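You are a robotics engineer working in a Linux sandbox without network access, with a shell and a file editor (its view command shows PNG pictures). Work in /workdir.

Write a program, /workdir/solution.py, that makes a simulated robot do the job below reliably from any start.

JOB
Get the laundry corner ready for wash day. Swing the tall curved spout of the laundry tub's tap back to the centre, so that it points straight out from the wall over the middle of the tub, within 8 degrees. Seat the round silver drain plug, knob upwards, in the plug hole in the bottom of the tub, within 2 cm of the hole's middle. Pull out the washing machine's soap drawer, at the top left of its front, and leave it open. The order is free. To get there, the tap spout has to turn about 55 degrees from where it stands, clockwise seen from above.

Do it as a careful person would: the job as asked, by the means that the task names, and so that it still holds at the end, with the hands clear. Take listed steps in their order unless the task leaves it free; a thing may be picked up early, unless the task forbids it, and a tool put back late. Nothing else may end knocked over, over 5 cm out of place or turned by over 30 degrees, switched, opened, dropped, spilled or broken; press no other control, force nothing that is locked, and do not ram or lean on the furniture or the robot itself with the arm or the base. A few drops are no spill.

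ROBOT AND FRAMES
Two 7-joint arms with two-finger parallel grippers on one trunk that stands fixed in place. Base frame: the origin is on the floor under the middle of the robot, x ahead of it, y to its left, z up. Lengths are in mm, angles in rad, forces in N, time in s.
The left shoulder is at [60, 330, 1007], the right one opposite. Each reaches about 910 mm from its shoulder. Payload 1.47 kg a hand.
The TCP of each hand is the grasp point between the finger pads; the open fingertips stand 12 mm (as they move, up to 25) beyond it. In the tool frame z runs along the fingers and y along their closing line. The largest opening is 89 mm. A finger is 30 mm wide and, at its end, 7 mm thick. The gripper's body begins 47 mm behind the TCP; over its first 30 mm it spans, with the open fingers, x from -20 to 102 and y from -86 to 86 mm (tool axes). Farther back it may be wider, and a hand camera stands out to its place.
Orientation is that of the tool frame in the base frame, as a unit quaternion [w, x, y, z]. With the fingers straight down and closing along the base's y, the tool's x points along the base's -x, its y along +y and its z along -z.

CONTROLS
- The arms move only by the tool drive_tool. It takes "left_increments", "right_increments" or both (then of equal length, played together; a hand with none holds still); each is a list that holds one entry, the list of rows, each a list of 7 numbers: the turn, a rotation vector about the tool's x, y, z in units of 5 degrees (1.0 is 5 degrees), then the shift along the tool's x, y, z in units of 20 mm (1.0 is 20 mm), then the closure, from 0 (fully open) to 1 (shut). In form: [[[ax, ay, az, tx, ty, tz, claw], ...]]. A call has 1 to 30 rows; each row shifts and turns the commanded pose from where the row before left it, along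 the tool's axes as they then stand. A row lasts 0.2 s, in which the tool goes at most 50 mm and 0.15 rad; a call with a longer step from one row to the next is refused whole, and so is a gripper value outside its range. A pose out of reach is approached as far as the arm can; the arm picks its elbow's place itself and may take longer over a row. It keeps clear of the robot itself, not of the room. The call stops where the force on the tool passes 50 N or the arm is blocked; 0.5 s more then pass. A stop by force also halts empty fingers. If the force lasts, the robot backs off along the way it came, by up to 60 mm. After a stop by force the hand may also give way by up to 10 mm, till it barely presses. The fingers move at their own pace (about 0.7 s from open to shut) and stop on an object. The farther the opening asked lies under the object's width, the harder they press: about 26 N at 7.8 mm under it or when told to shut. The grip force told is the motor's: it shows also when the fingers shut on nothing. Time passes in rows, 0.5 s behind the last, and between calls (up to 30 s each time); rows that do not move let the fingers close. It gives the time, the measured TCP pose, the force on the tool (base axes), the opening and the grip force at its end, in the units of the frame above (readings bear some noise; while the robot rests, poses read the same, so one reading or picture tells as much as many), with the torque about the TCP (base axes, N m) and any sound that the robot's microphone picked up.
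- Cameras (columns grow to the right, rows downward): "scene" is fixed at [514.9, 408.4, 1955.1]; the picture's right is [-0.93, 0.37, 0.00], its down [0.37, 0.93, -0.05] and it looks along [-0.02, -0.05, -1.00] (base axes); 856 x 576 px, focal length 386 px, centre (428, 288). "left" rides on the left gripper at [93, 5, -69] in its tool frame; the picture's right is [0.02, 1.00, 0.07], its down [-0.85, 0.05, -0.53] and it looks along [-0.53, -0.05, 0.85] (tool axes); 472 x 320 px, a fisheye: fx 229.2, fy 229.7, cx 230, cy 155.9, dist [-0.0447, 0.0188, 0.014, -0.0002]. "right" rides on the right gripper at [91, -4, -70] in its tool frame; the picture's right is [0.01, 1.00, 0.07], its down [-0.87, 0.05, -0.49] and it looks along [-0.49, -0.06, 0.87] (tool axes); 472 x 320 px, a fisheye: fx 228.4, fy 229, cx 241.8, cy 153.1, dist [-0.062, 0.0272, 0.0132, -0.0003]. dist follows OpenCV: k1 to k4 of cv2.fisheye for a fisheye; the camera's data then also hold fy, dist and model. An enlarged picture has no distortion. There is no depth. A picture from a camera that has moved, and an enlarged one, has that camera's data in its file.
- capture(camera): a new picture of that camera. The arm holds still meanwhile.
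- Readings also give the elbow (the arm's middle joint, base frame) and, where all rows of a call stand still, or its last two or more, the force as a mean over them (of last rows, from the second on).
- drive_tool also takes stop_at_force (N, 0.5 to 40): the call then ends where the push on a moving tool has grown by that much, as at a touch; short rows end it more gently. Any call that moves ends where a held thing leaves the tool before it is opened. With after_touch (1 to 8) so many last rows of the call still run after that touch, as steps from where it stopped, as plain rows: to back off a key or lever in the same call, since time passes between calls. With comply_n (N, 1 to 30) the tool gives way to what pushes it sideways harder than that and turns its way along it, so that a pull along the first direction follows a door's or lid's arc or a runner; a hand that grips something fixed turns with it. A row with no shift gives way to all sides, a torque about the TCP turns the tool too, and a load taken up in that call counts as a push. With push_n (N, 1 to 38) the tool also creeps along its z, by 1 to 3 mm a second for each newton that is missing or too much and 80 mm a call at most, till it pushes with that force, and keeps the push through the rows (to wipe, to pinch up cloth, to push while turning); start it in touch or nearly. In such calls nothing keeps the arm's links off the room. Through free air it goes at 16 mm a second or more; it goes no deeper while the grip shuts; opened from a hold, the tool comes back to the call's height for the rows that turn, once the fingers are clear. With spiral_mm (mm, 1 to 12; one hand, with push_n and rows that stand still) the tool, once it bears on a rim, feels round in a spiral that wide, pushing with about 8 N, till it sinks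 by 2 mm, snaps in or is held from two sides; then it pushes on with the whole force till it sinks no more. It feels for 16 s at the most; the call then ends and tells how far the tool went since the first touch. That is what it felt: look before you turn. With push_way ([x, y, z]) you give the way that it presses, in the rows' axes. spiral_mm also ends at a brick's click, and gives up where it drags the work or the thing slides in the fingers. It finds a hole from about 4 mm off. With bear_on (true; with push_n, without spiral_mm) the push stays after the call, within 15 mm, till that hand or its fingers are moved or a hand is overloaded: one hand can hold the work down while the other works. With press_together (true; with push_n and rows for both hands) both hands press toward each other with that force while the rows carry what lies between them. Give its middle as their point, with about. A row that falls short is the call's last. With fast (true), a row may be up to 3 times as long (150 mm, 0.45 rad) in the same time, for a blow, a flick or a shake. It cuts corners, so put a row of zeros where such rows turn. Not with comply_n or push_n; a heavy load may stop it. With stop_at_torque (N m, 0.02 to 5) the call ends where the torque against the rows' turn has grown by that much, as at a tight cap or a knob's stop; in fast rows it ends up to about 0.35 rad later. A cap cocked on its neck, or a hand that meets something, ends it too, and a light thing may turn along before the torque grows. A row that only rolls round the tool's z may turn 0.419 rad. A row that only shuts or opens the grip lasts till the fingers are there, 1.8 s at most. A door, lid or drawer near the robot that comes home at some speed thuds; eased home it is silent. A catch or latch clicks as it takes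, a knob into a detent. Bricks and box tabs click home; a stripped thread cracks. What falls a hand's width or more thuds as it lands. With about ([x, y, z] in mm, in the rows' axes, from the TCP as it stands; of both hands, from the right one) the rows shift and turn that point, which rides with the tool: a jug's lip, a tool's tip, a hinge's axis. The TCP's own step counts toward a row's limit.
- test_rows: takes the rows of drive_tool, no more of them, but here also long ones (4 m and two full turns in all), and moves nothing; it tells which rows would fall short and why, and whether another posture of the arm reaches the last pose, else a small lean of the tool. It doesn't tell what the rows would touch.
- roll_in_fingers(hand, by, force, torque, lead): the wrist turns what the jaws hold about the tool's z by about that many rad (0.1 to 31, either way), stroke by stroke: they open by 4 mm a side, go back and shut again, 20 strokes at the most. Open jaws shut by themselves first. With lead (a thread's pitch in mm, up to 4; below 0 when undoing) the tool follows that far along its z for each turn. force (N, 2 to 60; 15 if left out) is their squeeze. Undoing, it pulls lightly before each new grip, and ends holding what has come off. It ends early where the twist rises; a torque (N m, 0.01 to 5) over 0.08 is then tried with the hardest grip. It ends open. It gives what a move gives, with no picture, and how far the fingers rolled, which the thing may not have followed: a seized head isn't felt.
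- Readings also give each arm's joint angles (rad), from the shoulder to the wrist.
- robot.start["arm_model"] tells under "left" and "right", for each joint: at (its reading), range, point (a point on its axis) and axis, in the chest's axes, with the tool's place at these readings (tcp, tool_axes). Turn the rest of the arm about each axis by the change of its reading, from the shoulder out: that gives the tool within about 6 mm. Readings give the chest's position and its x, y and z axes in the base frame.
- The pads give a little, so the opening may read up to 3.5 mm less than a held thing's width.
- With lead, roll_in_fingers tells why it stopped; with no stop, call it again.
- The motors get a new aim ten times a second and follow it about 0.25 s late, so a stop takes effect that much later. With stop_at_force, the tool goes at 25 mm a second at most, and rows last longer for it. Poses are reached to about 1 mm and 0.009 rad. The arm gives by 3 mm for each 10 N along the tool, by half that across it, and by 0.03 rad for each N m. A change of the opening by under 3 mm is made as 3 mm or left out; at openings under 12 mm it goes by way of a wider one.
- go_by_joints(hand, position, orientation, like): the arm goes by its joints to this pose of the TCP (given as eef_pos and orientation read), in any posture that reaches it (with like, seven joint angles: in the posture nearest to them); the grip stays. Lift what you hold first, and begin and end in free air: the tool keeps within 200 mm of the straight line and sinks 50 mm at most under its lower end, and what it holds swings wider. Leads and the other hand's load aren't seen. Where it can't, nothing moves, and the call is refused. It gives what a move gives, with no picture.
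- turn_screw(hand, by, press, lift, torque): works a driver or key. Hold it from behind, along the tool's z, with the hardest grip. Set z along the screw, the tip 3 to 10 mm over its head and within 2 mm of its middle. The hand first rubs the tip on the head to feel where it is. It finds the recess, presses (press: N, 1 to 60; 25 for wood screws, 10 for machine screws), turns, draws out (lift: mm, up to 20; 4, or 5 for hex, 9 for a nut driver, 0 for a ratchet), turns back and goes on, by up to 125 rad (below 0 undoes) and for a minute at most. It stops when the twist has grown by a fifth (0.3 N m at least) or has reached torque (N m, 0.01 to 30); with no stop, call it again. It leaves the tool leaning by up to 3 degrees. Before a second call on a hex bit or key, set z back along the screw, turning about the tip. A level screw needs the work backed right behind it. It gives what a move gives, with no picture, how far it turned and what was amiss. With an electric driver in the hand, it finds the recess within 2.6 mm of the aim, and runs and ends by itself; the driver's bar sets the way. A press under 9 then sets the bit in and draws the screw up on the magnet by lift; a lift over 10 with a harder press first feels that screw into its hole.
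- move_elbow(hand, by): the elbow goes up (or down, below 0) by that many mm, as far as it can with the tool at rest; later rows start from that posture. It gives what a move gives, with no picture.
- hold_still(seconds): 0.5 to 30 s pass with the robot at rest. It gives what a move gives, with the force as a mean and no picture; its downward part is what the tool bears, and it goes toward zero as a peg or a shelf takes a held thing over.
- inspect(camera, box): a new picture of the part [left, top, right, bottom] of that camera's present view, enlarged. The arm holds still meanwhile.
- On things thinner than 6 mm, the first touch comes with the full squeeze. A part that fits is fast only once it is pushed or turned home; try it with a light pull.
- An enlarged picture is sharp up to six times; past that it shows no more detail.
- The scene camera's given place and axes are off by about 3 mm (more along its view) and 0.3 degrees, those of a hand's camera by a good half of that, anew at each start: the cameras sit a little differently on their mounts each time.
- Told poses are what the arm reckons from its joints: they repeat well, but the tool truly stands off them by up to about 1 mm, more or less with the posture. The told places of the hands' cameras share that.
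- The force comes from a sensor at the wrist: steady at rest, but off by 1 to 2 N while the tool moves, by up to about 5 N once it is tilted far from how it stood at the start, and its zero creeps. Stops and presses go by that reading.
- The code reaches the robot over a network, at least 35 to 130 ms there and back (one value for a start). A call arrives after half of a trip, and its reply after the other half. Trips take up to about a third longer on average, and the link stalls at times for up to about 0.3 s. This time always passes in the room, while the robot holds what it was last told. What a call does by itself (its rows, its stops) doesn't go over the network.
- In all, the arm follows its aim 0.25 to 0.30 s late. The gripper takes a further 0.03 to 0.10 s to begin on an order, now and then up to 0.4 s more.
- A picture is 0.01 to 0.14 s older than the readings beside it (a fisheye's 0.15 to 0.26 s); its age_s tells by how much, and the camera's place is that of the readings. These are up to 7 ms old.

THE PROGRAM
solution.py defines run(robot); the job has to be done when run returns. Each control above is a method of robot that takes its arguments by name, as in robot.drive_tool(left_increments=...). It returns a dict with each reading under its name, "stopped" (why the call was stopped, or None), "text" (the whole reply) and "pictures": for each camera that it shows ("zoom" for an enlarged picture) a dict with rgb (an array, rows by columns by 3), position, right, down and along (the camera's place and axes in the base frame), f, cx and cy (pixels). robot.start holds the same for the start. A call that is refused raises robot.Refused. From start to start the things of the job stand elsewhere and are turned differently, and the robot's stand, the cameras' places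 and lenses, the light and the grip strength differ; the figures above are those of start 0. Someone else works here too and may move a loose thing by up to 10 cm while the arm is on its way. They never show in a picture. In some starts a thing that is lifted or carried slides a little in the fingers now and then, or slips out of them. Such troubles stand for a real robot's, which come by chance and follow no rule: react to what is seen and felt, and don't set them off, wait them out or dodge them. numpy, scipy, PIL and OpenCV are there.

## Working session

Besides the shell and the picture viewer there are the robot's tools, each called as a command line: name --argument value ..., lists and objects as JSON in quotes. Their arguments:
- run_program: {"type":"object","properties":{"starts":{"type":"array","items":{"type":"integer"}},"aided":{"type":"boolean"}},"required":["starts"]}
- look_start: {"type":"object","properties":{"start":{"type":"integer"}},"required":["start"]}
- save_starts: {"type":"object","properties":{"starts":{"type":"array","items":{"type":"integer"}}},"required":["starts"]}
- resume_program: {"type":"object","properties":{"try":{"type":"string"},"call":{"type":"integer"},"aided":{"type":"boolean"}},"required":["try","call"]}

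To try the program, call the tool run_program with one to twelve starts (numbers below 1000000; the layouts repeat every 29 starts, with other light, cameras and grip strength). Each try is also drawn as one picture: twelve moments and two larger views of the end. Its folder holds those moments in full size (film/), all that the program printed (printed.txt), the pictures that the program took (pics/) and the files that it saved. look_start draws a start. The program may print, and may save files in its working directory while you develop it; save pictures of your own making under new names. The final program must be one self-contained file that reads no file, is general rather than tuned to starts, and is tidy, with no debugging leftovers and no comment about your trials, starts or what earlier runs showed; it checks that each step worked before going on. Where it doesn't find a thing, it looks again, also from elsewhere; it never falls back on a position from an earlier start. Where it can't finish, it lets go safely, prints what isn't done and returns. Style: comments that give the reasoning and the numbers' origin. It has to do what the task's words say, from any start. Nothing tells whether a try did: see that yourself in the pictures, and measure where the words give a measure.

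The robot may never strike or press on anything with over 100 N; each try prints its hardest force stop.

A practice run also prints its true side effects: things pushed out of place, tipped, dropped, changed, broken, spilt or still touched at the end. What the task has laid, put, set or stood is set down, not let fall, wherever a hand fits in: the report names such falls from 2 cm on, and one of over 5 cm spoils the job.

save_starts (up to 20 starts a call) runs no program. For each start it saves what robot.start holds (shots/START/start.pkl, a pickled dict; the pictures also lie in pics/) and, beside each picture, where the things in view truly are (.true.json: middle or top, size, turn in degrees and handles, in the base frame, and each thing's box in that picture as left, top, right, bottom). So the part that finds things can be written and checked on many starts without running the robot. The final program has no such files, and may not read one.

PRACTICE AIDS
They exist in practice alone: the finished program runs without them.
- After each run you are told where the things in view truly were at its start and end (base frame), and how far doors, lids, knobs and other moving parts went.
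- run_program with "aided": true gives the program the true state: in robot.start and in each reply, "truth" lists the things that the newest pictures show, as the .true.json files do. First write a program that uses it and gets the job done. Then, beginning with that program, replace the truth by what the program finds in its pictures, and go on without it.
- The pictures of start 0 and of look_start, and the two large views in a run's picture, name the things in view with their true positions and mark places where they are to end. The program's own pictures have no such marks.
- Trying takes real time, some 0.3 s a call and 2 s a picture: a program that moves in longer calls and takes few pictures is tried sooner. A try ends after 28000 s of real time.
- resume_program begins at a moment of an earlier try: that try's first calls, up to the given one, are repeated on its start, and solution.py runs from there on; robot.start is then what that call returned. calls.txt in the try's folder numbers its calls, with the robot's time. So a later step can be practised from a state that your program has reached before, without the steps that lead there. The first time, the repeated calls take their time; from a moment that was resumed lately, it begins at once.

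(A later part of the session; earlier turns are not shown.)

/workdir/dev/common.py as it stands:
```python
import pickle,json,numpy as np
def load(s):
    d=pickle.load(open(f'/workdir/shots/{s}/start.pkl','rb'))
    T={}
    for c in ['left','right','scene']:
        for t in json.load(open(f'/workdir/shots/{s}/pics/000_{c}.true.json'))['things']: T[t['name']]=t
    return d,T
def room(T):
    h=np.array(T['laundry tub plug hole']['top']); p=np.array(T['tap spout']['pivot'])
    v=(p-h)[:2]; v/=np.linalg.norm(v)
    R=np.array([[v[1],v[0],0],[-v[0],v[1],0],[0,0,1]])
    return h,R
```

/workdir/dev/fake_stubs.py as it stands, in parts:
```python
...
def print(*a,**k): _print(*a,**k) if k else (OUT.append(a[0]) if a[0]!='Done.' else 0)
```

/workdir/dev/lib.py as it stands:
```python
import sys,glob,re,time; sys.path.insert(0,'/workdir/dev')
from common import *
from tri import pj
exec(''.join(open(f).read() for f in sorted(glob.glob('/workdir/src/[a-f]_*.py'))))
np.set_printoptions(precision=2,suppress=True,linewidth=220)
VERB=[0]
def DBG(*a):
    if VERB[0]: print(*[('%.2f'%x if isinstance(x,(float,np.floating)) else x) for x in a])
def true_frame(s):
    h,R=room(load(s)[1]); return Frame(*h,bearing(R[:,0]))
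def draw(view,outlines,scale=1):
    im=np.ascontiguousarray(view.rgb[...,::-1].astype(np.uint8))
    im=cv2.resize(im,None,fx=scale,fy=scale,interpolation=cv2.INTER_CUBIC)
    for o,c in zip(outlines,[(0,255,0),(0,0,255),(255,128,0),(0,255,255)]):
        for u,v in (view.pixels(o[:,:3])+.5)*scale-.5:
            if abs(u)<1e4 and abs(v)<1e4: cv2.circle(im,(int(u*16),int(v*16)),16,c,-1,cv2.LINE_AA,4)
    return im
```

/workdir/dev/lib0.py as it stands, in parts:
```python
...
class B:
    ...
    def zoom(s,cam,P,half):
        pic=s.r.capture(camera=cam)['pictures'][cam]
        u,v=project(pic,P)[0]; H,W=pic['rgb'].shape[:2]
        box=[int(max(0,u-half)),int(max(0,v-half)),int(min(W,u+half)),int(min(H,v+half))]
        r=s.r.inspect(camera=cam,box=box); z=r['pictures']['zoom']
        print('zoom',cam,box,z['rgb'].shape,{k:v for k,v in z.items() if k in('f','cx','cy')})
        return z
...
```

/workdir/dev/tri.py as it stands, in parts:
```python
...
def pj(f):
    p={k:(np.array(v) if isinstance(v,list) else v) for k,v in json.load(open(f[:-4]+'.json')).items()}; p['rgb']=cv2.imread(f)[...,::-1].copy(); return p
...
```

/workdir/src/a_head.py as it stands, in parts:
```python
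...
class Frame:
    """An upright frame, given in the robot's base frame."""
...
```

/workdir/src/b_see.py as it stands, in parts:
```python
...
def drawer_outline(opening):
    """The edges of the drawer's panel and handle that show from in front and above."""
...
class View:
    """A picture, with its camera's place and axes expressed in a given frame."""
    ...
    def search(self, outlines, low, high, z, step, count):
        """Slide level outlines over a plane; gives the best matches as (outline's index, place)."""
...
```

```bash
cd /workdir && cat > dev/lg.sh <<'EOF'
#!/bin/bash
# compact log: lg.sh RUN [from to]
sed -E "s/ q \[[^]]*\]//; s/\{'camera': '([a-z]+)', 'box': [^}]*\}/\1/; s/ +/ /g; s/\[ /[/g" /workdir/runs/$1/log.txt | sed -n "${2:-1},${3:-999}p" | cut -c1-${W:-170}
EOF
chmod +x dev/lg.sh; dev/lg.sh 012_start0
```

```text
corner [463.1 691.5 557.2 -46.5] 0.92
 #1 inspect scene [(' spout', 55.0, None), ('plug', [760.0, 350.0, 868.0], 0), ('drawer', 29.9, None)]
best 55.00 0.63 0.43
 #2 go_by r t 4.10 p [303.4 -536.4 1156.3] F [-0.1 -0.2 0.1] w 88.80 dq 0.01
 #3 go_by l t 7.00 p [506.1 635.7 768.7] F [0. 0.1 0.3] w 88.80 dq 0.04
 #4 inspect left [(' spout', 55.0, None), ('plug', [760.0, 350.0, 868.0], 0), ('drawer', 29.9, None)]
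drain [457.6 688.9 551.6] 0.98
 #5 go_by l t 9.90 p [154.2 609.3 1241.6] F [-0.1 0.2 0.1] w 88.80 dq 0.01
 #6 inspect scene [(' spout', 55.0, None), ('plug', [760.0, 350.0, 868.0], 0), ('drawer', 29.9, None)]
 plug? [451.1 -13.3 300. ] 0.75 0.76 True 0
 plug? [484.4 234.4 300. ] 0.48 0.02 True 0
 plug? [504.5 176.6 300. ] 0.58 0.18 True 0
 plug? [499.2 183.8 300. ] 0.63 0.30 True 0
 #7 go_by l t 13.50 p [489.3 628.9 1145.1] F [0.3 0.1 -0.1] w 88.80 dq 0.01
 #8 go_by l t 15.30 p [750.4 351.9 963.2] F [0.3 0.2 0. ] w 88.80 dq 0.01
carry left [0. 0. 0.] [48. 7. 0. 45.] 31.21
 #9 inspect left [(' spout', 55.0, None), ('plug', [760.0, 350.0, 868.0], 0), ('drawer', 29.9, None)]
 plug? [454.3 -15.2 300.5] 0.86 0.52 True 0
 #10 drive l t 16.70 p [760.2 349.1 910. ] F [-0.1 0. 0.4] w 61.90 
 #11 inspect left [(' spout', 55.0, None), ('plug', [760.0, 350.0, 868.0], 0), ('drawer', 29.9, None)]
 plug? [453.8 -16.9 299.8] 0.83 0.45 True 0
 #12 drive l t 18.50 p [758.2 348.1 909. ] F [-0.1 0.1 0.1] w 61.90 
 #13 drive l t 20.90 p [757.4 347.7 889.3] F [-0.3 0.1 0.1] w 61.90 
 #14 drive l t 22.50 p [757.6 348.4 889.4] F [-0.6 -0.2 0.3] w 20.40 
 #15 drive l t 23.90 p [757.4 348. 934.7] F [0.1 0.3 -0.6] w 20.40 
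 #16 drive l t 27.80 p [456.7 688.8 619.1] F [-0.2 0.2 -0.3] w 19.90 
 #17 drive l t 28.80 p [457.2 688.7 601.3] F [-0.1 -0.3 -0.5] w 19.90 
 #18 drive l t 30.80 p [457.6 689.1 589.3] F [0.3 0.1 0.3] w 19.90 !! stopped in row 7 (left hand): the force on the tool changed by as much as was asked; the commanded p
set [0.1 0.5 0. ]
 #19 drive l t 32.40 p [457.6 689.1 589.3] F [0. 0. 0.3] w 49.60 
 #20 drive l t 33.90 p [447.4 688.6 664. ] F [0. 0.2 0.2] w 49.60 
 #21 drive l t 35.50 p [447.5 688.7 664. ] F [-0.2 0.2 0. ] w 88.80 
 #22 inspect left [(' spout', 55.0, None), ('plug', [460.0, 690.0, 568.0], 0), ('drawer', 29.9, None)]
 plug? [3.5 7.6 1.9] 0.69 0.11 True 0.08
 plug? [2. 1.6 2.4] 0.75 0.60 True 0.06
 plug? [-1.5 -7.2 0.3] 0.51 0.14 True 0.07
 plug? [-10.3 -5.1 -2.6] 0.48 0.25 True 0.05
 #23 go_by l t 39.50 p [153.2 608.7 1242.6] F [0. 0.1 0. ] w 88.80 dq 0.01
 #24 inspect scene [(' spout', 55.0, None), ('plug', [460.0, 690.0, 568.0], 0), ('drawer', 29.9, None)]
best 54.50 0.66 0.42
spout style left 0.00 (0, 0, 1) 32.47
 #25 go_by l t 42.80 p [382.9 420.5 1132.8] F [-0.1 0.1 0.2] w 88.80 dq 0.00
 #26 go_by l t 45.10 p [336.4 95. 1054.9] F [-0.1 0.2 0.1] w 88.80 dq 0.09
 #27 go_by l t 46.90 p [584.2 443.9 1024.7] F [0. 0.2 -0.1] w 88.80 dq 0.03
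 #28 go_by l t 48.90 p [690.9 620.7 1100.2] F [0.6 0.2 -0.3] w 88.80 dq 1.03
 #29 drive l t 54.20 p [682.8 680. 1099.9] F [0.6 0.2 0. ] w 88.80 
 #30 drive l t 56.00 p [682.7 679.9 1100.1] F [1. 0.1 0. ] w 22.70 
 #31 drive l t 61.40 p [511.5 738.1 1100. ] F [-1.3 -1.9 0.3] w 22.70 
 #32 drive l t 63.20 p [512.5 739.9 1100. ] F [0.9 0.3 0.4] w 49.30 
 #33 drive l t 64.60 p [468.4 698. 1100. ] F [0.3 0.5 0.3] w 49.30 
 #34 drive l t 66.10 p [468.4 698. 1099.4] F [0.5 0.5 0.4] w 88.80 
 #35 go_by l t 68.70 p [146.3 713.2 1421.8] F [0.9 0.5 0.2] w 88.80 dq 0.18
 #36 go_by l t 71.20 p [407.3 765.8 1561.2] F [1.1 0.6 0.1] w 88.80 dq 0.11
 #37 go_by l t 73.00 p [325.5 942.8 1226.4] F [0.2 0.5 -0.7] w 88.80 dq 0.02
 #38 go_by l t 75.50 p [307.4 718. 1130.5] F [0. 0.2 0. ] w 88.80 dq 0.01
 #39 go_by l t 77.30 p [153.2 609.7 1242.6] F [0. 0.3 0.1] w 88.80 dq 0.01
 #40 inspect scene [(' spout', 0.5, None), ('plug', [460.0, 690.0, 568.0], 0), ('drawer', 29.9, None)]
best 0.50 0.66 0.41
 #41 go_by r t 81.10 p [606.9 44.4 914. ] F [0.1 -0.2 -0.1] w 88.80 dq 0.01
 #42 inspect right [(' spout', 0.5, None), ('plug', [460.0, 690.0, 568.0], 0), ('drawer', 29.9, None)]
best 28.50 0.37 0.36
drawer style right ledge 190 (15, 0, -1) 38.75
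 #43 go_by r t 86.20 p [559.4 29. 757.3] F [0.2 -0.2 -0.1] w 88.80 dq 0.00
 #44 drive r t 87.80 p [559.4 29. 757.4] F [-0.1 -0.3 -0.1] w 52.10 
 #45 drive r t 92.40 p [585.4 72.1 756.5] F [0. -0.3 0.1] w 52.10 
 #46 drive r t 93.90 p [586.2 73. 759.1] F [0. -0.2 3. ] w 23.50 
 #47 drive r t 98.10 p [468.3 -38.9 759.1] F [-0.3 1.8 5.1] w 23.50 
 #48 drive r t 99.50 p [468. -39.7 757.3] F [-0.2 -0.1 0.2] w 49.30 
 #49 drive r t 100.70 p [447.3 -74.2 757.5] F [-0.1 -0.2 -0.2] w 49.30 
 #50 drive r t 102.20 p [447.4 -74.1 757.4] F [-0.2 -0.2 0.2] w 88.80 
 #51 go_by r t 104.50 p [384.8 -125.9 689.6] F [0. 0.3 -0.3] w 88.80 dq 0.02
 #52 go_by r t 106.50 p [352.6 -276.5 846.5] F [0.4 0. 0.5] w 88.80 dq 0.03
 #53 go_by r t 108.50 p [410.8 8. 932. ] F [-0.5 0. -0.1] w 88.80 dq 0.09
 #54 inspect right [(' spout', 0.5, None), ('plug', [460.0, 690.0, 568.0], 0), ('drawer', 191.4, None)]
best 191.50 0.55 0.43
 #55 go_by r t 111.60 p [596.9 -125.5 1146.1] F [-0.2 0. -0.2] w 88.80 dq 0.01
 #56 go_by r t 113.60 p [304.5 -535.8 1157.4] F [0.5 0.1 0.2] w 88.80 dq 0.02
 #57 inspect scene [(' spout', 0.5, None), ('plug', [460.0, 690.0, 568.0], 0), ('drawer', 191.4, None)]
 plug? [484.3 234.5 300. ] 0.47 0.03 True 0
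 plug? [502.6 177.1 300. ] 0.58 0.20 True 0
 plug? [499.1 183.5 300. ] 0.64 0.31 True 0
 #58 go_by l t 117.10 p [598.1 239.8 1070.5] F [-0.3 0.1 -0.2] w 88.80 dq 0.02
 #59 go_by l t 119.90 p [860.3 443.3 926.3] F [0.2 0.7 0.6] w 88.80 dq 0.04
carry left [466. -213. 300.] [54. 60. -21. 45.] 15.37
 #60 inspect left [(' spout', 0.5, None), ('plug', [460.0, 690.0, 568.0], 0), ('drawer', 191.4, None)]
 #61 drive l t 121.70 p [860.3 443.3 926.2] F [0.2 0.7 0.5] w 48.70 
 #62 drive l t 122.40 p [860.3 443.3 926.1] F [0.2 0.7 0.6] w 48.70 
 #63 drive l t 124.00 p [860.3 443.3 926.1] F [0.3 0.7 0.6] w 88.80 
 #64 go_by l t 127.30 p [743.3 388.4 1468.4] F [0.8 1.1 0.4] w 88.80 dq 0.02
 #65 go_by l t 130.20 p [543.7 709.9 1341.5] F [0.3 0.7 0.2] w 88.80 dq 0.08
 #66 go_by l t 133.10 p [153.9 609.1 1242. ] F [-0.1 0.2 0.1] w 88.80 dq 0.02
 #67 inspect scene [(' spout', 0.5, None), ('plug', [460.0, 690.0, 568.0], 0), ('drawer', 191.4, None)]
 plug? [484.3 234.5 300. ] 0.47 0.04 True 0
 plug? [498.9 183.7 300. ] 0.61 0.39 True 0
 #68 go_by l t 137.50 p [626.6 695.5 1450.8] F [0.6 0.4 -0.1] w 88.80 dq 0.09
 #69 go_by l t 139.90 p [860.7 443.7 926.7] F [0.3 0.8 0.4] w 88.80 dq 0.05
carry left [466. -213. 300.] [55. 60. -21. 45.] 15.44
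 #70 inspect left [(' spout', 0.5, None), ('plug', [460.0, 690.0, 568.0], 0), ('drawer', 191.4, None)]
 #71 drive l t 141.70 p [860.7 443.6 926.6] F [0.2 0.7 0.4] w 48.70 
 #72 drive l t 142.60 p [860.8 444.5 927.6] F [0.1 0.6 0.2] w 48.70 
 #73 drive l t 144.20 p [860.8 444.5 927.6] F [0.2 0.5 0.2] w 88.80 
 #74 go_by l t 147.40 p [624. 566.7 1267.1] F [0.1 0.4 0.1] w 88.80 dq 0.03
 #75 go_by l t 148.90 p [153. 609.1 1241.6] F [-0.3 0.5 0. ] w 88.80 dq 0.01
 #76 inspect scene [(' spout', 0.5, None), ('plug', [460.0, 690.0, 568.0], 0), ('drawer', 191.4, None)]
 plug? [484.1 234.4 300. ] 0.46 0.01 True 0
 plug? [498.8 183.6 300. ] 0.63 0.46 True 0
 #77 go_by l t 153.00 p [356.9 655.1 1467.5] F [0.3 0.7 -0.2] w 88.80 dq 0.01
 #78 go_by l t 155.20 p [859.5 443.8 925.7] F [0.4 0.8 -0.2] w 88.80 dq 0.03
carry left [466. -213. 300.] [55. 60. -21. 45.] 16.92
 #79 inspect left [(' spout', 0.5, None), ('plug', [460.0, 690.0, 568.0], 0), ('drawer', 191.4, None)]
 #80 drive l t 156.80 p [859.4 443.4 926. ] F [0.1 0.7 0.1] w 48.70 
 #81 drive l t 157.70 p [859.4 443.4 926. ] F [0.2 0.6 0.3] w 48.70 
 #82 drive l t 159.30 p [859.4 443.4 925.9] F [0.2 0.6 0.2] w 88.80 
 #83 go_by l t 160.80 p [704.5 725.6 1392.3] F [0.7 1.1 0. ] w 88.80 dq 0.01
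 #84 go_by l t 162.60 p [402.7 815. 1314.9] F [-0.5 0.5 -0.1] w 88.80 dq 0.08
 #85 go_by l t 164.40 p [152.7 608.9 1242.5] F [-0.1 0.4 -0.2] w 88.80 dq 0.03
 #86 inspect scene [(' spout', 0.5, None), ('plug', [460.0, 690.0, 568.0], 0), ('drawer', 191.4, None)]
 plug? [484.5 234.4 300. ] 0.47 0.03 True 0
 plug? [503.4 177.1 300. ] 0.59 0.24 True 0
 plug? [498.7 183.8 300. ] 0.61 0.41 True 0
 plug? [511.9 173.1 300. ] 0.58 0.26 True 0
 #87 go_by l t 167.60 p [527.2 274.1 1321.2] F [0.4 0.5 0.6] w 88.80 dq 0.47
 #88 go_by l t 170.00 p [859.9 443.7 927.1] F [0.1 1.1 -0.1] w 88.80 dq 0.04
carry left [466. -213. 300.] [55. 60. -21. 45.] 15.39
 #89 inspect left [(' spout', 0.5, None), ('plug', [460.0, 690.0, 568.0], 0), ('drawer', 191.4, None)]
 #90 drive l t 171.70 p [859.9 443.6 926. ] F [0.1 0.6 0.4] w 48.70 
 #91 drive l t 172.50 p [859.9 443.6 927. ] F [0.1 0.6 0.4] w 48.70 
 #92 drive l t 174.10 p [859.9 443.6 927. ] F [0.1 0.6 0.3] w 88.80 
 #93 go_by l t 176.60 p [632.2 718.2 1258.6] F [0.4 0.4 0.1] w 88.80 dq 0.05
 #94 go_by l t 179.10 p [264.6 619. 1413.1] F [0.2 0.5 0.1] w 88.80 dq 0.01
 #95 go_by l t 181.20 p [154. 608.7 1242.8] F [-0.2 0.4 -0.1] w 88.80 dq 0.03
 #96 inspect scene [(' spout', 0.5, None), ('plug', [460.0, 690.0, 568.0], 0), ('drawer', 191.4, None)]
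 plug? [484.3 234.4 300. ] 0.48 0.00 True 0
 plug? [499.1 184.1 300. ] 0.63 0.30 True 0
 plug? [503.2 176.6 300. ] 0.58 0.25 True 0
 plug? [511.9 172.9 300. ] 0.57 0.07 True 0
 #97 inspect scene [(' spout', 0.5, None), ('plug', [460.0, 690.0, 568.0], 0), ('drawer', 191.4, None)]
 plug? [0. 2.7 0. ] 0.82 0.60 True 0.03
 plug? [1.5 -4.5 0. ] 0.73 0.34 True 0.02
 plug? [-4.1 -11.1 0. ] 0.59 -0.06 True 0.03
 plug? [218.8 -215.1 0. ] 0.37 0.02 True 0
 #98 inspect scene [(' spout', 0.5, None), ('plug', [460.0, 690.0, 568.0], 0), ('drawer', 191.4, None)]
best 0.50 0.66 0.42
```

View /workdir/runs/012_start0/film.png

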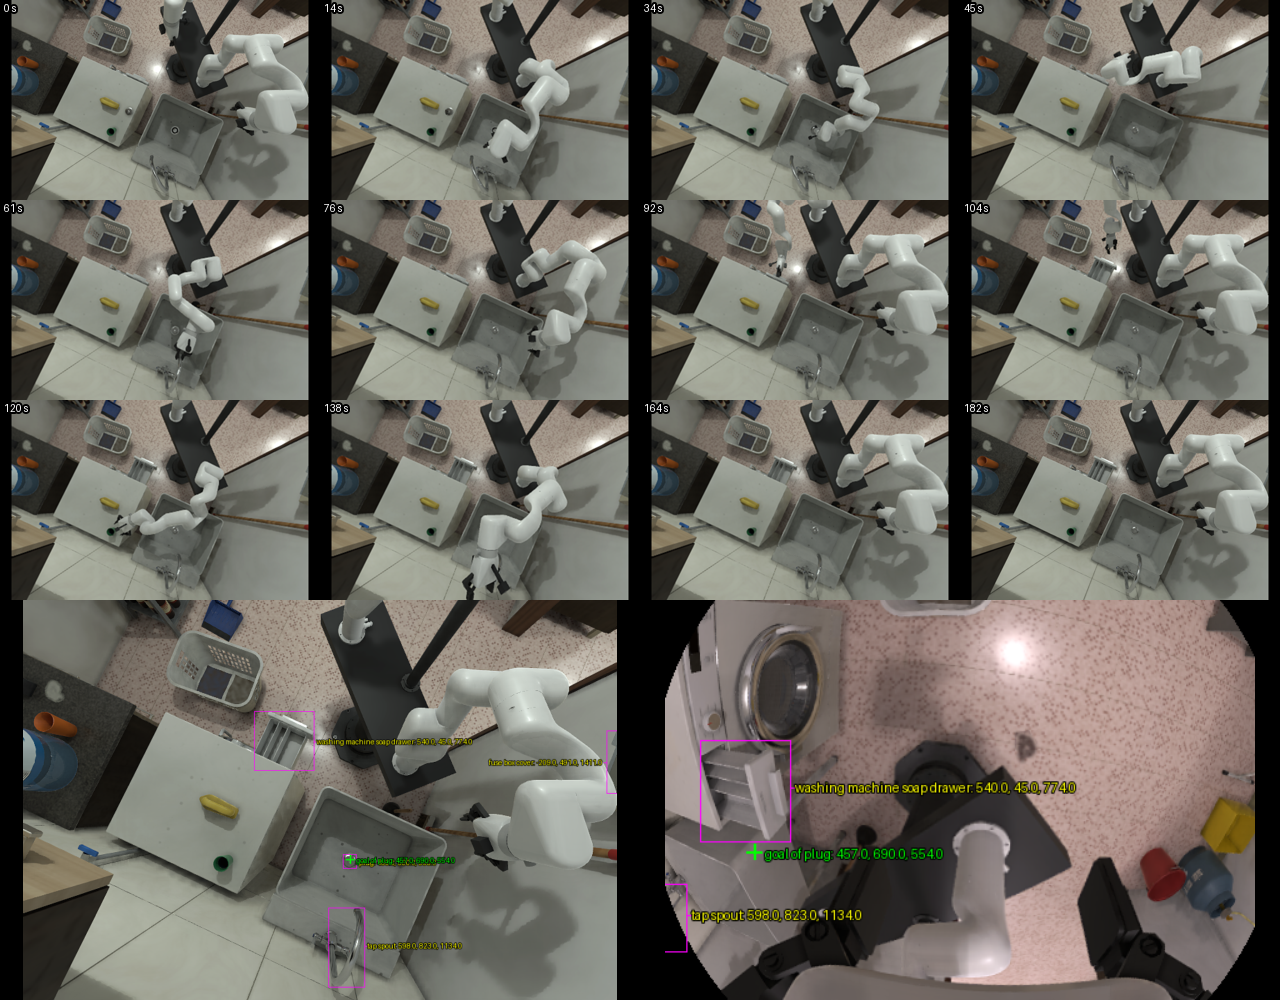

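```bash
cd /workdir && grep -n "#2[5-9] " runs/012_start0/log.txt | cut -c1-170; python3 -c "
import pickle;d=pickle.load(open('shots/0/start.pkl','rb'));print(d['arm_model']['left']['range'])"; dev/lg.sh 012_start2 | grep -v "plug? " | sed -n '1,100p' | cut -c1-150
```

```text
42:  #25 go_by l t 42.80 p [ 382.9  420.5 1132.8] F [-0.1  0.1  0.2] w 88.80 q [ 0.2 -0.2 -0.7  1.8  0.3  1.9  1.9] dq 0.00
43:  #26 go_by l t 45.10 p [ 336.4   95.  1054.9] F [-0.1  0.2  0.1] w 88.80 q [ 1.4 -0.  -1.1  2.   0.6  1.8  1.8] dq 0.09
44:  #27 go_by l t 46.90 p [ 584.2  443.9 1024.7] F [ 0.   0.2 -0.1] w 88.80 q [ 1.   0.8 -1.5  1.6  0.5  1.5  1.5] dq 0.03
45:  #28 go_by l t 48.90 p [ 690.9  620.7 1100.2] F [ 0.6  0.2 -0.3] w 88.80 q [ 0.5  1.1 -1.2  1.2 -0.6  1.2  1.7] dq 1.03
46:  #29 drive l t 54.20 p [ 682.8  680.  1099.9] F [0.6 0.2 0. ] w 88.80 q [ 0.4  1.1 -1.2  1.2 -0.6  1.   1.7] 
[[-3.05433, 3.05433], [-2.02458, 2.05949], [-3.05433, 3.05433], [-0.05236, 3.15905], [-3.05433, 3.05433], [-1.65806, 3.10669], [-3.05433, 3.05433]]
corner [756.5 276.1 547.9 -88.5] 0.75
 #1 inspect scene [(' spout', 55.0, None), ('plug', [690.0, -284.0, 857.0], 0), ('drawer', 0.0, None)]
best 54.50 0.84 0.58
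 #2 go_by r t 3.90 p [304.6 -536.4 1156.6] F [0.1 -0.3 0.1] w 88.80 dq 0.00
 #3 go_by l t 5.60 p [553. 77.4 1063.7] F [0. -0.1 0.2] w 88.80 dq 0.03
 #4 go_by l t 7.10 p [714.4 339.9 755.8] F [0.1 0. -0.2] w 88.80 dq 0.05
 #5 inspect left [(' spout', 55.0, None), ('plug', [690.0, -284.0, 857.0], 0), ('drawer', 0.0, None)]
drain [750.6 281.1 542.7] 0.98
 #6 go_by l t 8.70 p [553.1 79.2 1066.3] F [-0.1 -0.3 0.3] w 88.80 dq 0.04
 #7 go_by l t 10.10 p [284.8 145.2 1281.1] F [0.2 -0.1 0.4] w 88.80 dq 0.02
 #8 inspect scene [(' spout', 55.0, None), ('plug', [690.0, -284.0, 857.0], 0), ('drawer', 0.0, None)]
 #9 go_by r t 14.80 p [690.4 -278.1 954.6] F [0. 0.1 0. ] w 88.80 dq 0.02
carry right [466. -213. 300.] [213. 0. 11. 45.] 8.51
 #10 inspect right [(' spout', 55.0, None), ('plug', [690.0, -284.0, 857.0], 0), ('drawer', 0.0, None)]
 #11 drive r t 17.00 p [689.9 -283.2 896.8] F [0. 0. 0.1] w 61.90 
 #12 inspect right [(' spout', 55.0, None), ('plug', [690.0, -284.0, 857.0], 0), ('drawer', 0.0, None)]
 #13 drive r t 17.90 p [689.9 -283.1 898.2] F [-0.1 -0.1 0.1] w 61.90 
 #14 drive r t 20.30 p [689.9 -283.5 878.2] F [0.1 -0.3 0.2] w 61.90 
 #15 drive r t 21.90 p [689.8 -283.5 878.2] F [0. 0.2 0.3] w 19.90 
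 #16 drive r t 23.30 p [689.8 -283.2 923.7] F [-0.1 -0.1 -0.8] w 19.90 
 #17 drive r t 24.90 p [549.6 -190.2 909.2] F [0.1 -0.2 -0.3] w 19.90 
 #18 drive r t 25.60 p [550.2 -190.5 891.3] F [0. -0.1 0. ] w 19.90 
 #19 drive r t 27.70 p [550.9 -190.1 878.2] F [0.2 -0.1 0.4] w 19.90 !! stopped in row 7 (right hand): the force on the tool changed by as much as was
set [-0.4 0.7 -0.5]
 #20 drive r t 29.20 p [550.3 -190.6 878.3] F [0.1 -0.2 0.1] w 49.60 
 #21 drive r t 30.60 p [550.2 -190.1 953.6] F [0. -0.1 0. ] w 49.60 
 #22 drive r t 32.20 p [550.2 -190.1 953.9] F [-0.1 -0.2 0. ] w 88.80 
 #23 inspect right [(' spout', 55.0, None), ('plug', [551.0, -191.0, 857.0], 0), ('drawer', 0.0, None)]
 #24 go_by r t 34.10 p [304.7 -535.7 1156.7] F [0.2 0. 0. ] w 88.80 dq 0.01
 #25 go_by l t 38.60 p [547. -181.7 952.1] F [-0.1 0. -0.3] w 88.80 dq 0.01
carry left [0. 0. 0.] [22. 7. 3. 45.] 25.10
 #26 inspect left [(' spout', 55.0, None), ('plug', [551.0, -191.0, 857.0], 0), ('drawer', 0.0, None)]
 #27 drive l t 40.10 p [549.4 -189.6 898.4] F [0.2 0.1 -0.5] w 61.90 
 #28 inspect left [(' spout', 55.0, None), ('plug', [551.0, -191.0, 857.0], 0), ('drawer', 0.0, None)]
 #29 drive l t 41.00 p [548.5 -190.2 898. ] F [0.1 0.1 -0.2] w 61.90 
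 #30 drive l t 43.40 p [548.3 -189.8 878.1] F [-0.2 0.2 -0.2] w 61.90 
 #31 drive l t 45.00 p [548.4 -189.7 878.1] F [0.1 0.5 -0.1] w 20.70 
 #32 drive l t 46.40 p [548.3 -188.8 922.9] F [0.2 0. -0.9] w 20.70 
 #33 drive l t 50.50 p [750.9 281.4 610.7] F [0.1 0. -1. ] w 20.40 
 #34 drive l t 51.40 p [750.5 281.2 592.4] F [0.1 0. -0.8] w 20.40 
 #35 drive l t 53.70 p [751. 281.4 578.1] F [0. -0.3 0.5] w 20.40 !! stopped in row 9 (left hand): the force on the tool changed by as much as was ask
set [0. 0.6 -2.2]
 #36 drive l t 55.10 p [751.1 281.4 578.2] F [0. 0. -0.2] w 50.10 
 #37 drive l t 56.60 p [746. 289.4 655.2] F [0.2 0.2 0. ] w 50.10 
 #38 drive l t 58.20 p [746.1 289.6 654.7] F [0.1 0.1 -0.4] w 88.80 
 #39 inspect left [(' spout', 55.0, None), ('plug', [752.0, 281.0, 557.0], 0), ('drawer', 0.0, None)]
 #40 go_by l t 60.20 p [605.4 85. 1044. ] F [0.1 0.3 -0.4] w 88.80 dq 0.03
 #41 go_by l t 61.90 p [284.4 144.5 1280.7] F [0.4 0. -0.2] w 88.80 dq 0.01
 #42 inspect scene [(' spout', 55.0, None), ('plug', [752.0, 281.0, 557.0], 0), ('drawer', 0.0, None)]
best 54.50 0.85 0.59
spout style left 0.00 (-40, 0, 1) 20.78
 #43 go_by l t 66.80 p [136. -47.3 1615.5] F [0.2 0.1 -0.3] w 88.80 dq 0.07
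 #44 go_by l t 68.70 p [687.8 -114.4 1206.2] F [0.1 0.3 0.1] w 88.80 dq 0.05
 #45 go_by l t 71.50 p [851.2 112.1 1090.7] F [0.3 0. 0.7] w 88.80 dq 2.03
 #46 drive l t 76.80 p [908.8 128.5 1090.7] F [-0.1 0.1 0.4] w 88.80 
 #47 drive l t 78.60 p [908.3 127.8 1090.4] F [-0.5 -1.6 0.2] w 22.40 
 #48 drive l t 84.10 p [825.6 289. 1091.8] F [3.6 -0.9 2.2] w 22.70 
 #49 drive l t 85.50 p [825.5 288.9 1090.8] F [-0.1 0.1 0. ] w 49.60 
 #50 drive l t 87.00 p [779. 327. 1090.9] F [0.3 0. 0.1] w 49.60 
 #51 drive l t 88.60 p [779.2 326.4 1090.8] F [0.2 0. -0.1] w 88.80 
 #52 go_by l t 90.50 p [780.3 461.6 1350.2] F [0. -0.3 0.3] w 88.80 dq 0.07
 #53 go_by l t 92.30 p [805.2 393.3 1373.9] F [0.3 0.1 0.3] w 88.80 dq 0.03
 #54 go_by l t 94.70 p [696.6 179.6 1292.7] F [-0.3 0.4 -0.1] w 88.80 dq 0.05
 #55 go_by l t 97.00 p [284.6 145. 1281.3] F [-0.1 0.2 -0.3] w 88.80 dq 0.01
 #56 inspect scene [(' spout', 0.1, None), ('plug', [752.0, 281.0, 557.0], 0), ('drawer', 0.0, None)]
best 0.00 0.66 0.39
 #57 go_by r t 99.70 p [441.9 -270.9 916.5] F [0.5 -0.2 0.2] w 88.80 dq 0.01
 #58 inspect right [(' spout', 0.1, None), ('plug', [752.0, 281.0, 557.0], 0), ('drawer', 0.0, None)]
best 0.50 0.45 0.33
 #59 go_by r t 102.40 p [304.6 -535.5 1157.3] F [0.1 -0.1 0.2] w 88.80 dq 0.01
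drawer style right ledge 87 (-75, 0, -1) -4.03
 #60 go_by r t 105.50 p [397. -113.4 880. ] F [-0.5 -0.9 -0.4] w 88.80 dq 0.06
 #61 go_by r t 107.20 p [451.5 -141.6 747.4] F [-0.3 -1.2 -0.4] w 88.80 dq 0.05
 #62 drive r t 108.80 p [451.2 -142. 747.9] F [-0.6 -1.2 -0.4] w 51.50 
 #63 drive r t 113.40 p [464.9 -189.7 747.8] F [-0.4 -1. -0.4] w 51.50 
 #64 drive r t 115.00 p [464.9 -189.8 748.1] F [-1.1 -1.1 1.4] w 24.10 
 #65 drive r t 117.90 p [377.8 -192.1 748.1] F [0.7 -3.3 -0.4] w 24.10 
 #66 drive r t 119.30 p [377.8 -192. 747.4] F [-0.2 -1.1 -0.4] w 49.60 
 #67 drive r t 120.30 p [367. -153.5 748.2] F [-0.5 -1.1 -0.6] w 49.60 
 #68 drive r t 121.90 p [366.7 -153.3 748. ] F [-0.6 -0.9 -0.3] w 88.80 
 #69 go_by r t 123.10 p [306.2 -195.4 848.3] F [-0.7 -0.9 -0.6] w 88.80 dq 0.04
 #70 go_by r t 125.80 p [379.1 -229.7 930.4] F [0.5 -0.1 -0.1] w 88.80 dq 0.04
 #71 inspect right [(' spout', 0.1, None), ('plug', [752.0, 281.0, 557.0], 0), ('drawer', 87.1, None)]
best 89.50 0.42 0.37
drawer style right panel 190 (0, 0, -1) 24.19
 #72 go_by r t 128.70 p [407.6 -207.9 880.9] F [0.1 0.2 0.3] w 88.80 dq 0.02
 #73 drive r t 130.30 p [407.5 -207.8 880.8] F [0.2 0.1 0.2] w 42.30 
 #74 drive r t 135.90 p [406.9 -208.7 821.1] F [0.3 0. 0.2] w 42.30 
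 #75 drive r t 137.50 p [407.9 -208.2 821.7] F [-0.8 -0.8 4.7] w 22.70 
 #76 drive r t 138.30 p [407.9 -208.2 821.7] F [0.8 0.5 0.8] w 22.70 
 #77 drive r t 139.80 p [407.9 -208.1 821.7] F [0.3 0.2 0.3] w 44.80 
 #78 drive r t 142.40 p [407.5 -208.2 871.5] F [0.4 0.2 0.2] w 44.80 
 #79 drive r t 144.00 p [407.4 -208.3 871.3] F [0.3 0. 0.2] w 88.50 
 #80 go_by r t 146.40 p [376.7 -230.2 930.9] F [0.7 -0.1 0.1] w 88.50 dq 0.01
 #81 inspect right [(' spout', 0.1, None), ('plug', [752.0, 281.0, 557.0], 0), ('drawer', 94.1, None)]
best 97.50 0.41 0.38
drawer style right panel 190 (0, 0, -1) 32.22
 #82 go_by r t 149.50 p [399.3 -208.8 880.4] F [0.3 0. 0.3] w 88.50 dq 0.05
 #83 drive r t 151.10 p [399.1 -208.7 880.4] F [0.3 0. 0.2] w 42.00 
 #84 drive r t 156.70 p [399.1 -208.5 820.8] F [0.3 0.1 0.3] w 42.00 
```

View /workdir/runs/012_start2/film.png

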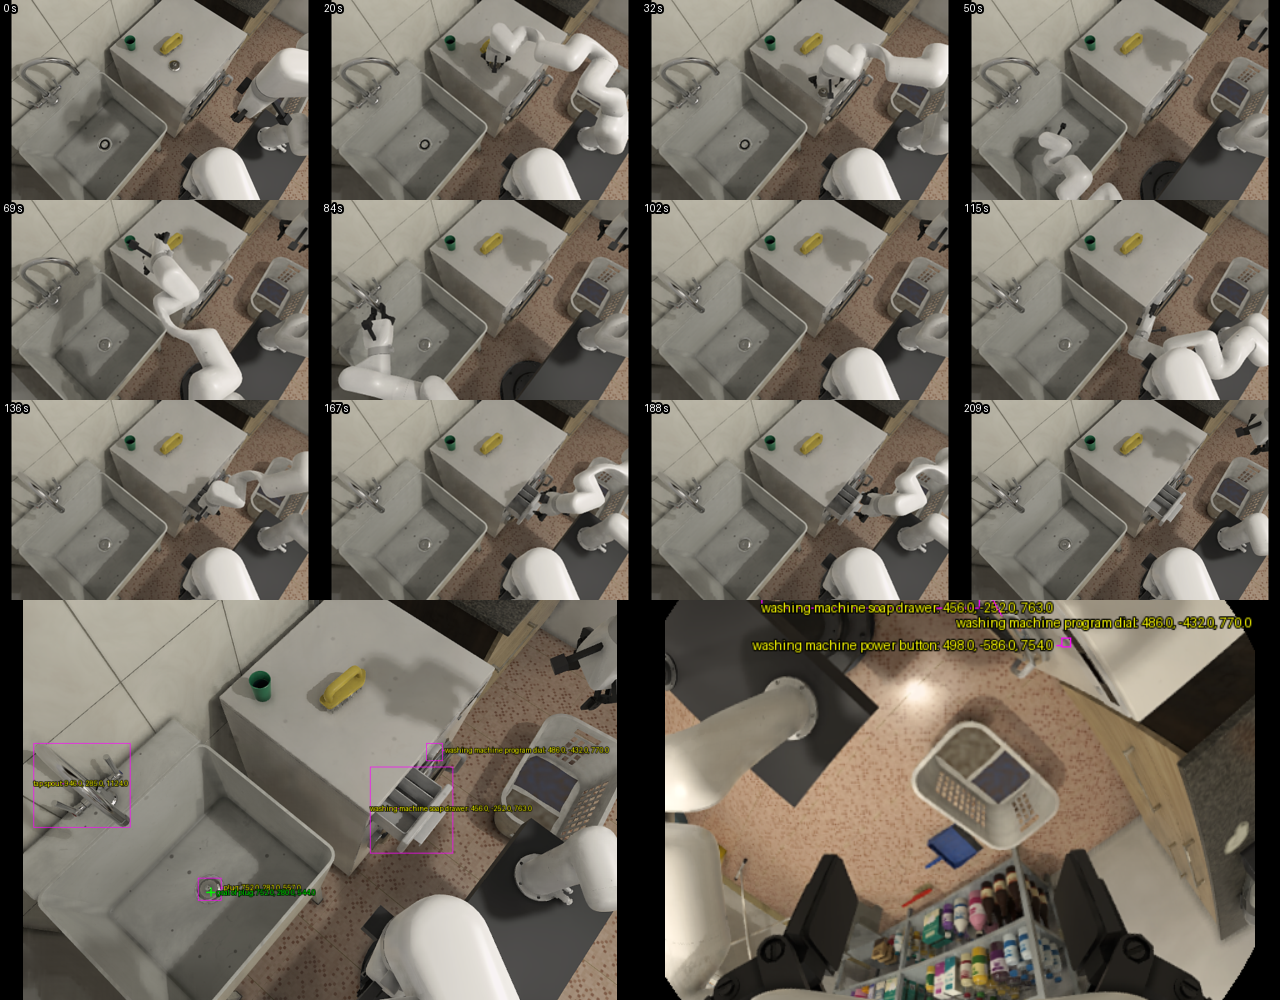

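```bash
cd /workdir && sed -n '27,29p' runs/012_start0/calls.txt | cut -c1-300; grep -n "#4[3-6] " runs/012_start2/log.txt | cut -c1-170; grep -E "dq (0\.[2-9]|[1-9])" runs/012_start*/log.txt | cut -c1-190
cat > dev/t_dr.py <<'EOF'
from lib import *
import ast,os
def drawer_pics(pattern):
    D=[]
    for run in sorted(glob.glob('/workdir/runs/'+pattern)):
        s=int(run.split('start')[1]); L=open(run+'/log.txt').read().split('\n')
        Zs=sorted(glob.glob(run+'/pics/*zoom.png')); I=[i for i,l in enumerate(L) if ' inspect ' in l]
        yaw=[float(x) for x in re.search(r'\[(.*)\]',L[0]).group(1).split()][3]
        o=[float(x) for x in re.search(r'\[(.*)\]',[l for l in L if l.startswith('drain')][0]).group(1).split()]
        for f,i in zip(Zs,I):
            if "'scene'" not in L[i] and L[i+1].startswith(('best','drawer')):
                m=re.search(r"'drawer', ([-\d.]+)",L[i])
                if m: D.append((s,float(m.group(1)),View(pj(f),Frame(*o,yaw)),f))
    return D
if __name__=='__main__':
    D=drawer_pics(sys.argv[1]); ims=[]
    for s,a,v,f in D:
        v=View(v.picture,true_frame(s)); print(s,a,v.eye,f[-12:],v.rgb.shape)
        im=draw(v,[drawer_outline(a)],1.4); ims.append(im)
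    ims=[ims[i] for i in map(int,sys.argv[2:])]
    cv2.imwrite('/workdir/dev/m.png',np.vstack([np.hstack(ims[i:i+3]) for i in range(0,len(ims),3)]))
EOF
cd dev; python3 t_dr.py '012*' 0 1 2 3 -2 -1
```

```text
27 46.9 s go_by_joints
28 48.9 s go_by_joints
29 54.2 s drive_tool
64:  #43 go_by l t 66.80 p [ 136.   -47.3 1615.5] F [ 0.2  0.1 -0.3] w 88.80 q [ 1.4 -0.3 -0.2  1.1  0.6  1.1  0.4] dq 0.07
65:  #44 go_by l t 68.70 p [ 687.8 -114.4 1206.2] F [0.1 0.3 0.1] w 88.80 q [ 1.2  0.6 -0.9  1.2  0.7  0.6  0.6] dq 0.05
66:  #45 go_by l t 71.50 p [ 851.2  112.1 1090.7] F [0.3 0.  0.7] w 88.80 q [ 1.   1.1 -1.2  1.2 -1.1  0.2  2.1] dq 2.03
67:  #46 drive l t 76.80 p [ 908.8  128.5 1090.7] F [-0.1  0.1  0.4] w 88.80 q [ 0.7  1.2 -1.   0.8 -1.   0.3  1.9] 
runs/012_start0/log.txt:  #28 go_by l t 48.90 p [ 690.9  620.7 1100.2] F [ 0.6  0.2 -0.3] w 88.80 q [ 0.5  1.1 -1.2  1.2 -0.6  1.2  1.7] dq 1.03
runs/012_start0/log.txt:  #87 go_by l t 167.60 p [ 527.2  274.1 1321.2] F [0.4 0.5 0.6] w 88.80 q [-0.2 -0.4  0.4  1.8 -0.6  1.1  2.3] dq 0.47
runs/012_start2/log.txt:  #45 go_by l t 71.50 p [ 851.2  112.1 1090.7] F [0.3 0.  0.7] w 88.80 q [ 1.   1.1 -1.2  1.2 -1.1  0.2  2.1] dq 2.03
0 29.9 [ 521.34 -424.55  414.2 ] 054_zoom.png (472, 472, 3)
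0 191.4 [ 522.93 -594.56  415.2 ] 070_zoom.png (472, 472, 3)
2 0.0 [ 518.87 -423.79  415.9 ] 073_zoom.png (472, 472, 3)
2 87.1 [ 518.62 -491.81  415.4 ] 090_zoom.png (472, 472, 3)
2 94.1 [ 519.45 -494.43  414.6 ] 103_zoom.png (472, 472, 3)
2 102.7 [ 519.25 -502.42  416.5 ] 115_zoom.png (472, 472, 3)
2 109.3 [ 518.97 -509.42  415.4 ] 127_zoom.png (472, 472, 3)
7 0.0 [ 519.48 -427.63  422.1 ] 051_zoom.png (472, 472, 3)
7 183.4 [ 518.59 -597.36  421.9 ] 067_zoom.png (472, 472, 3)
```

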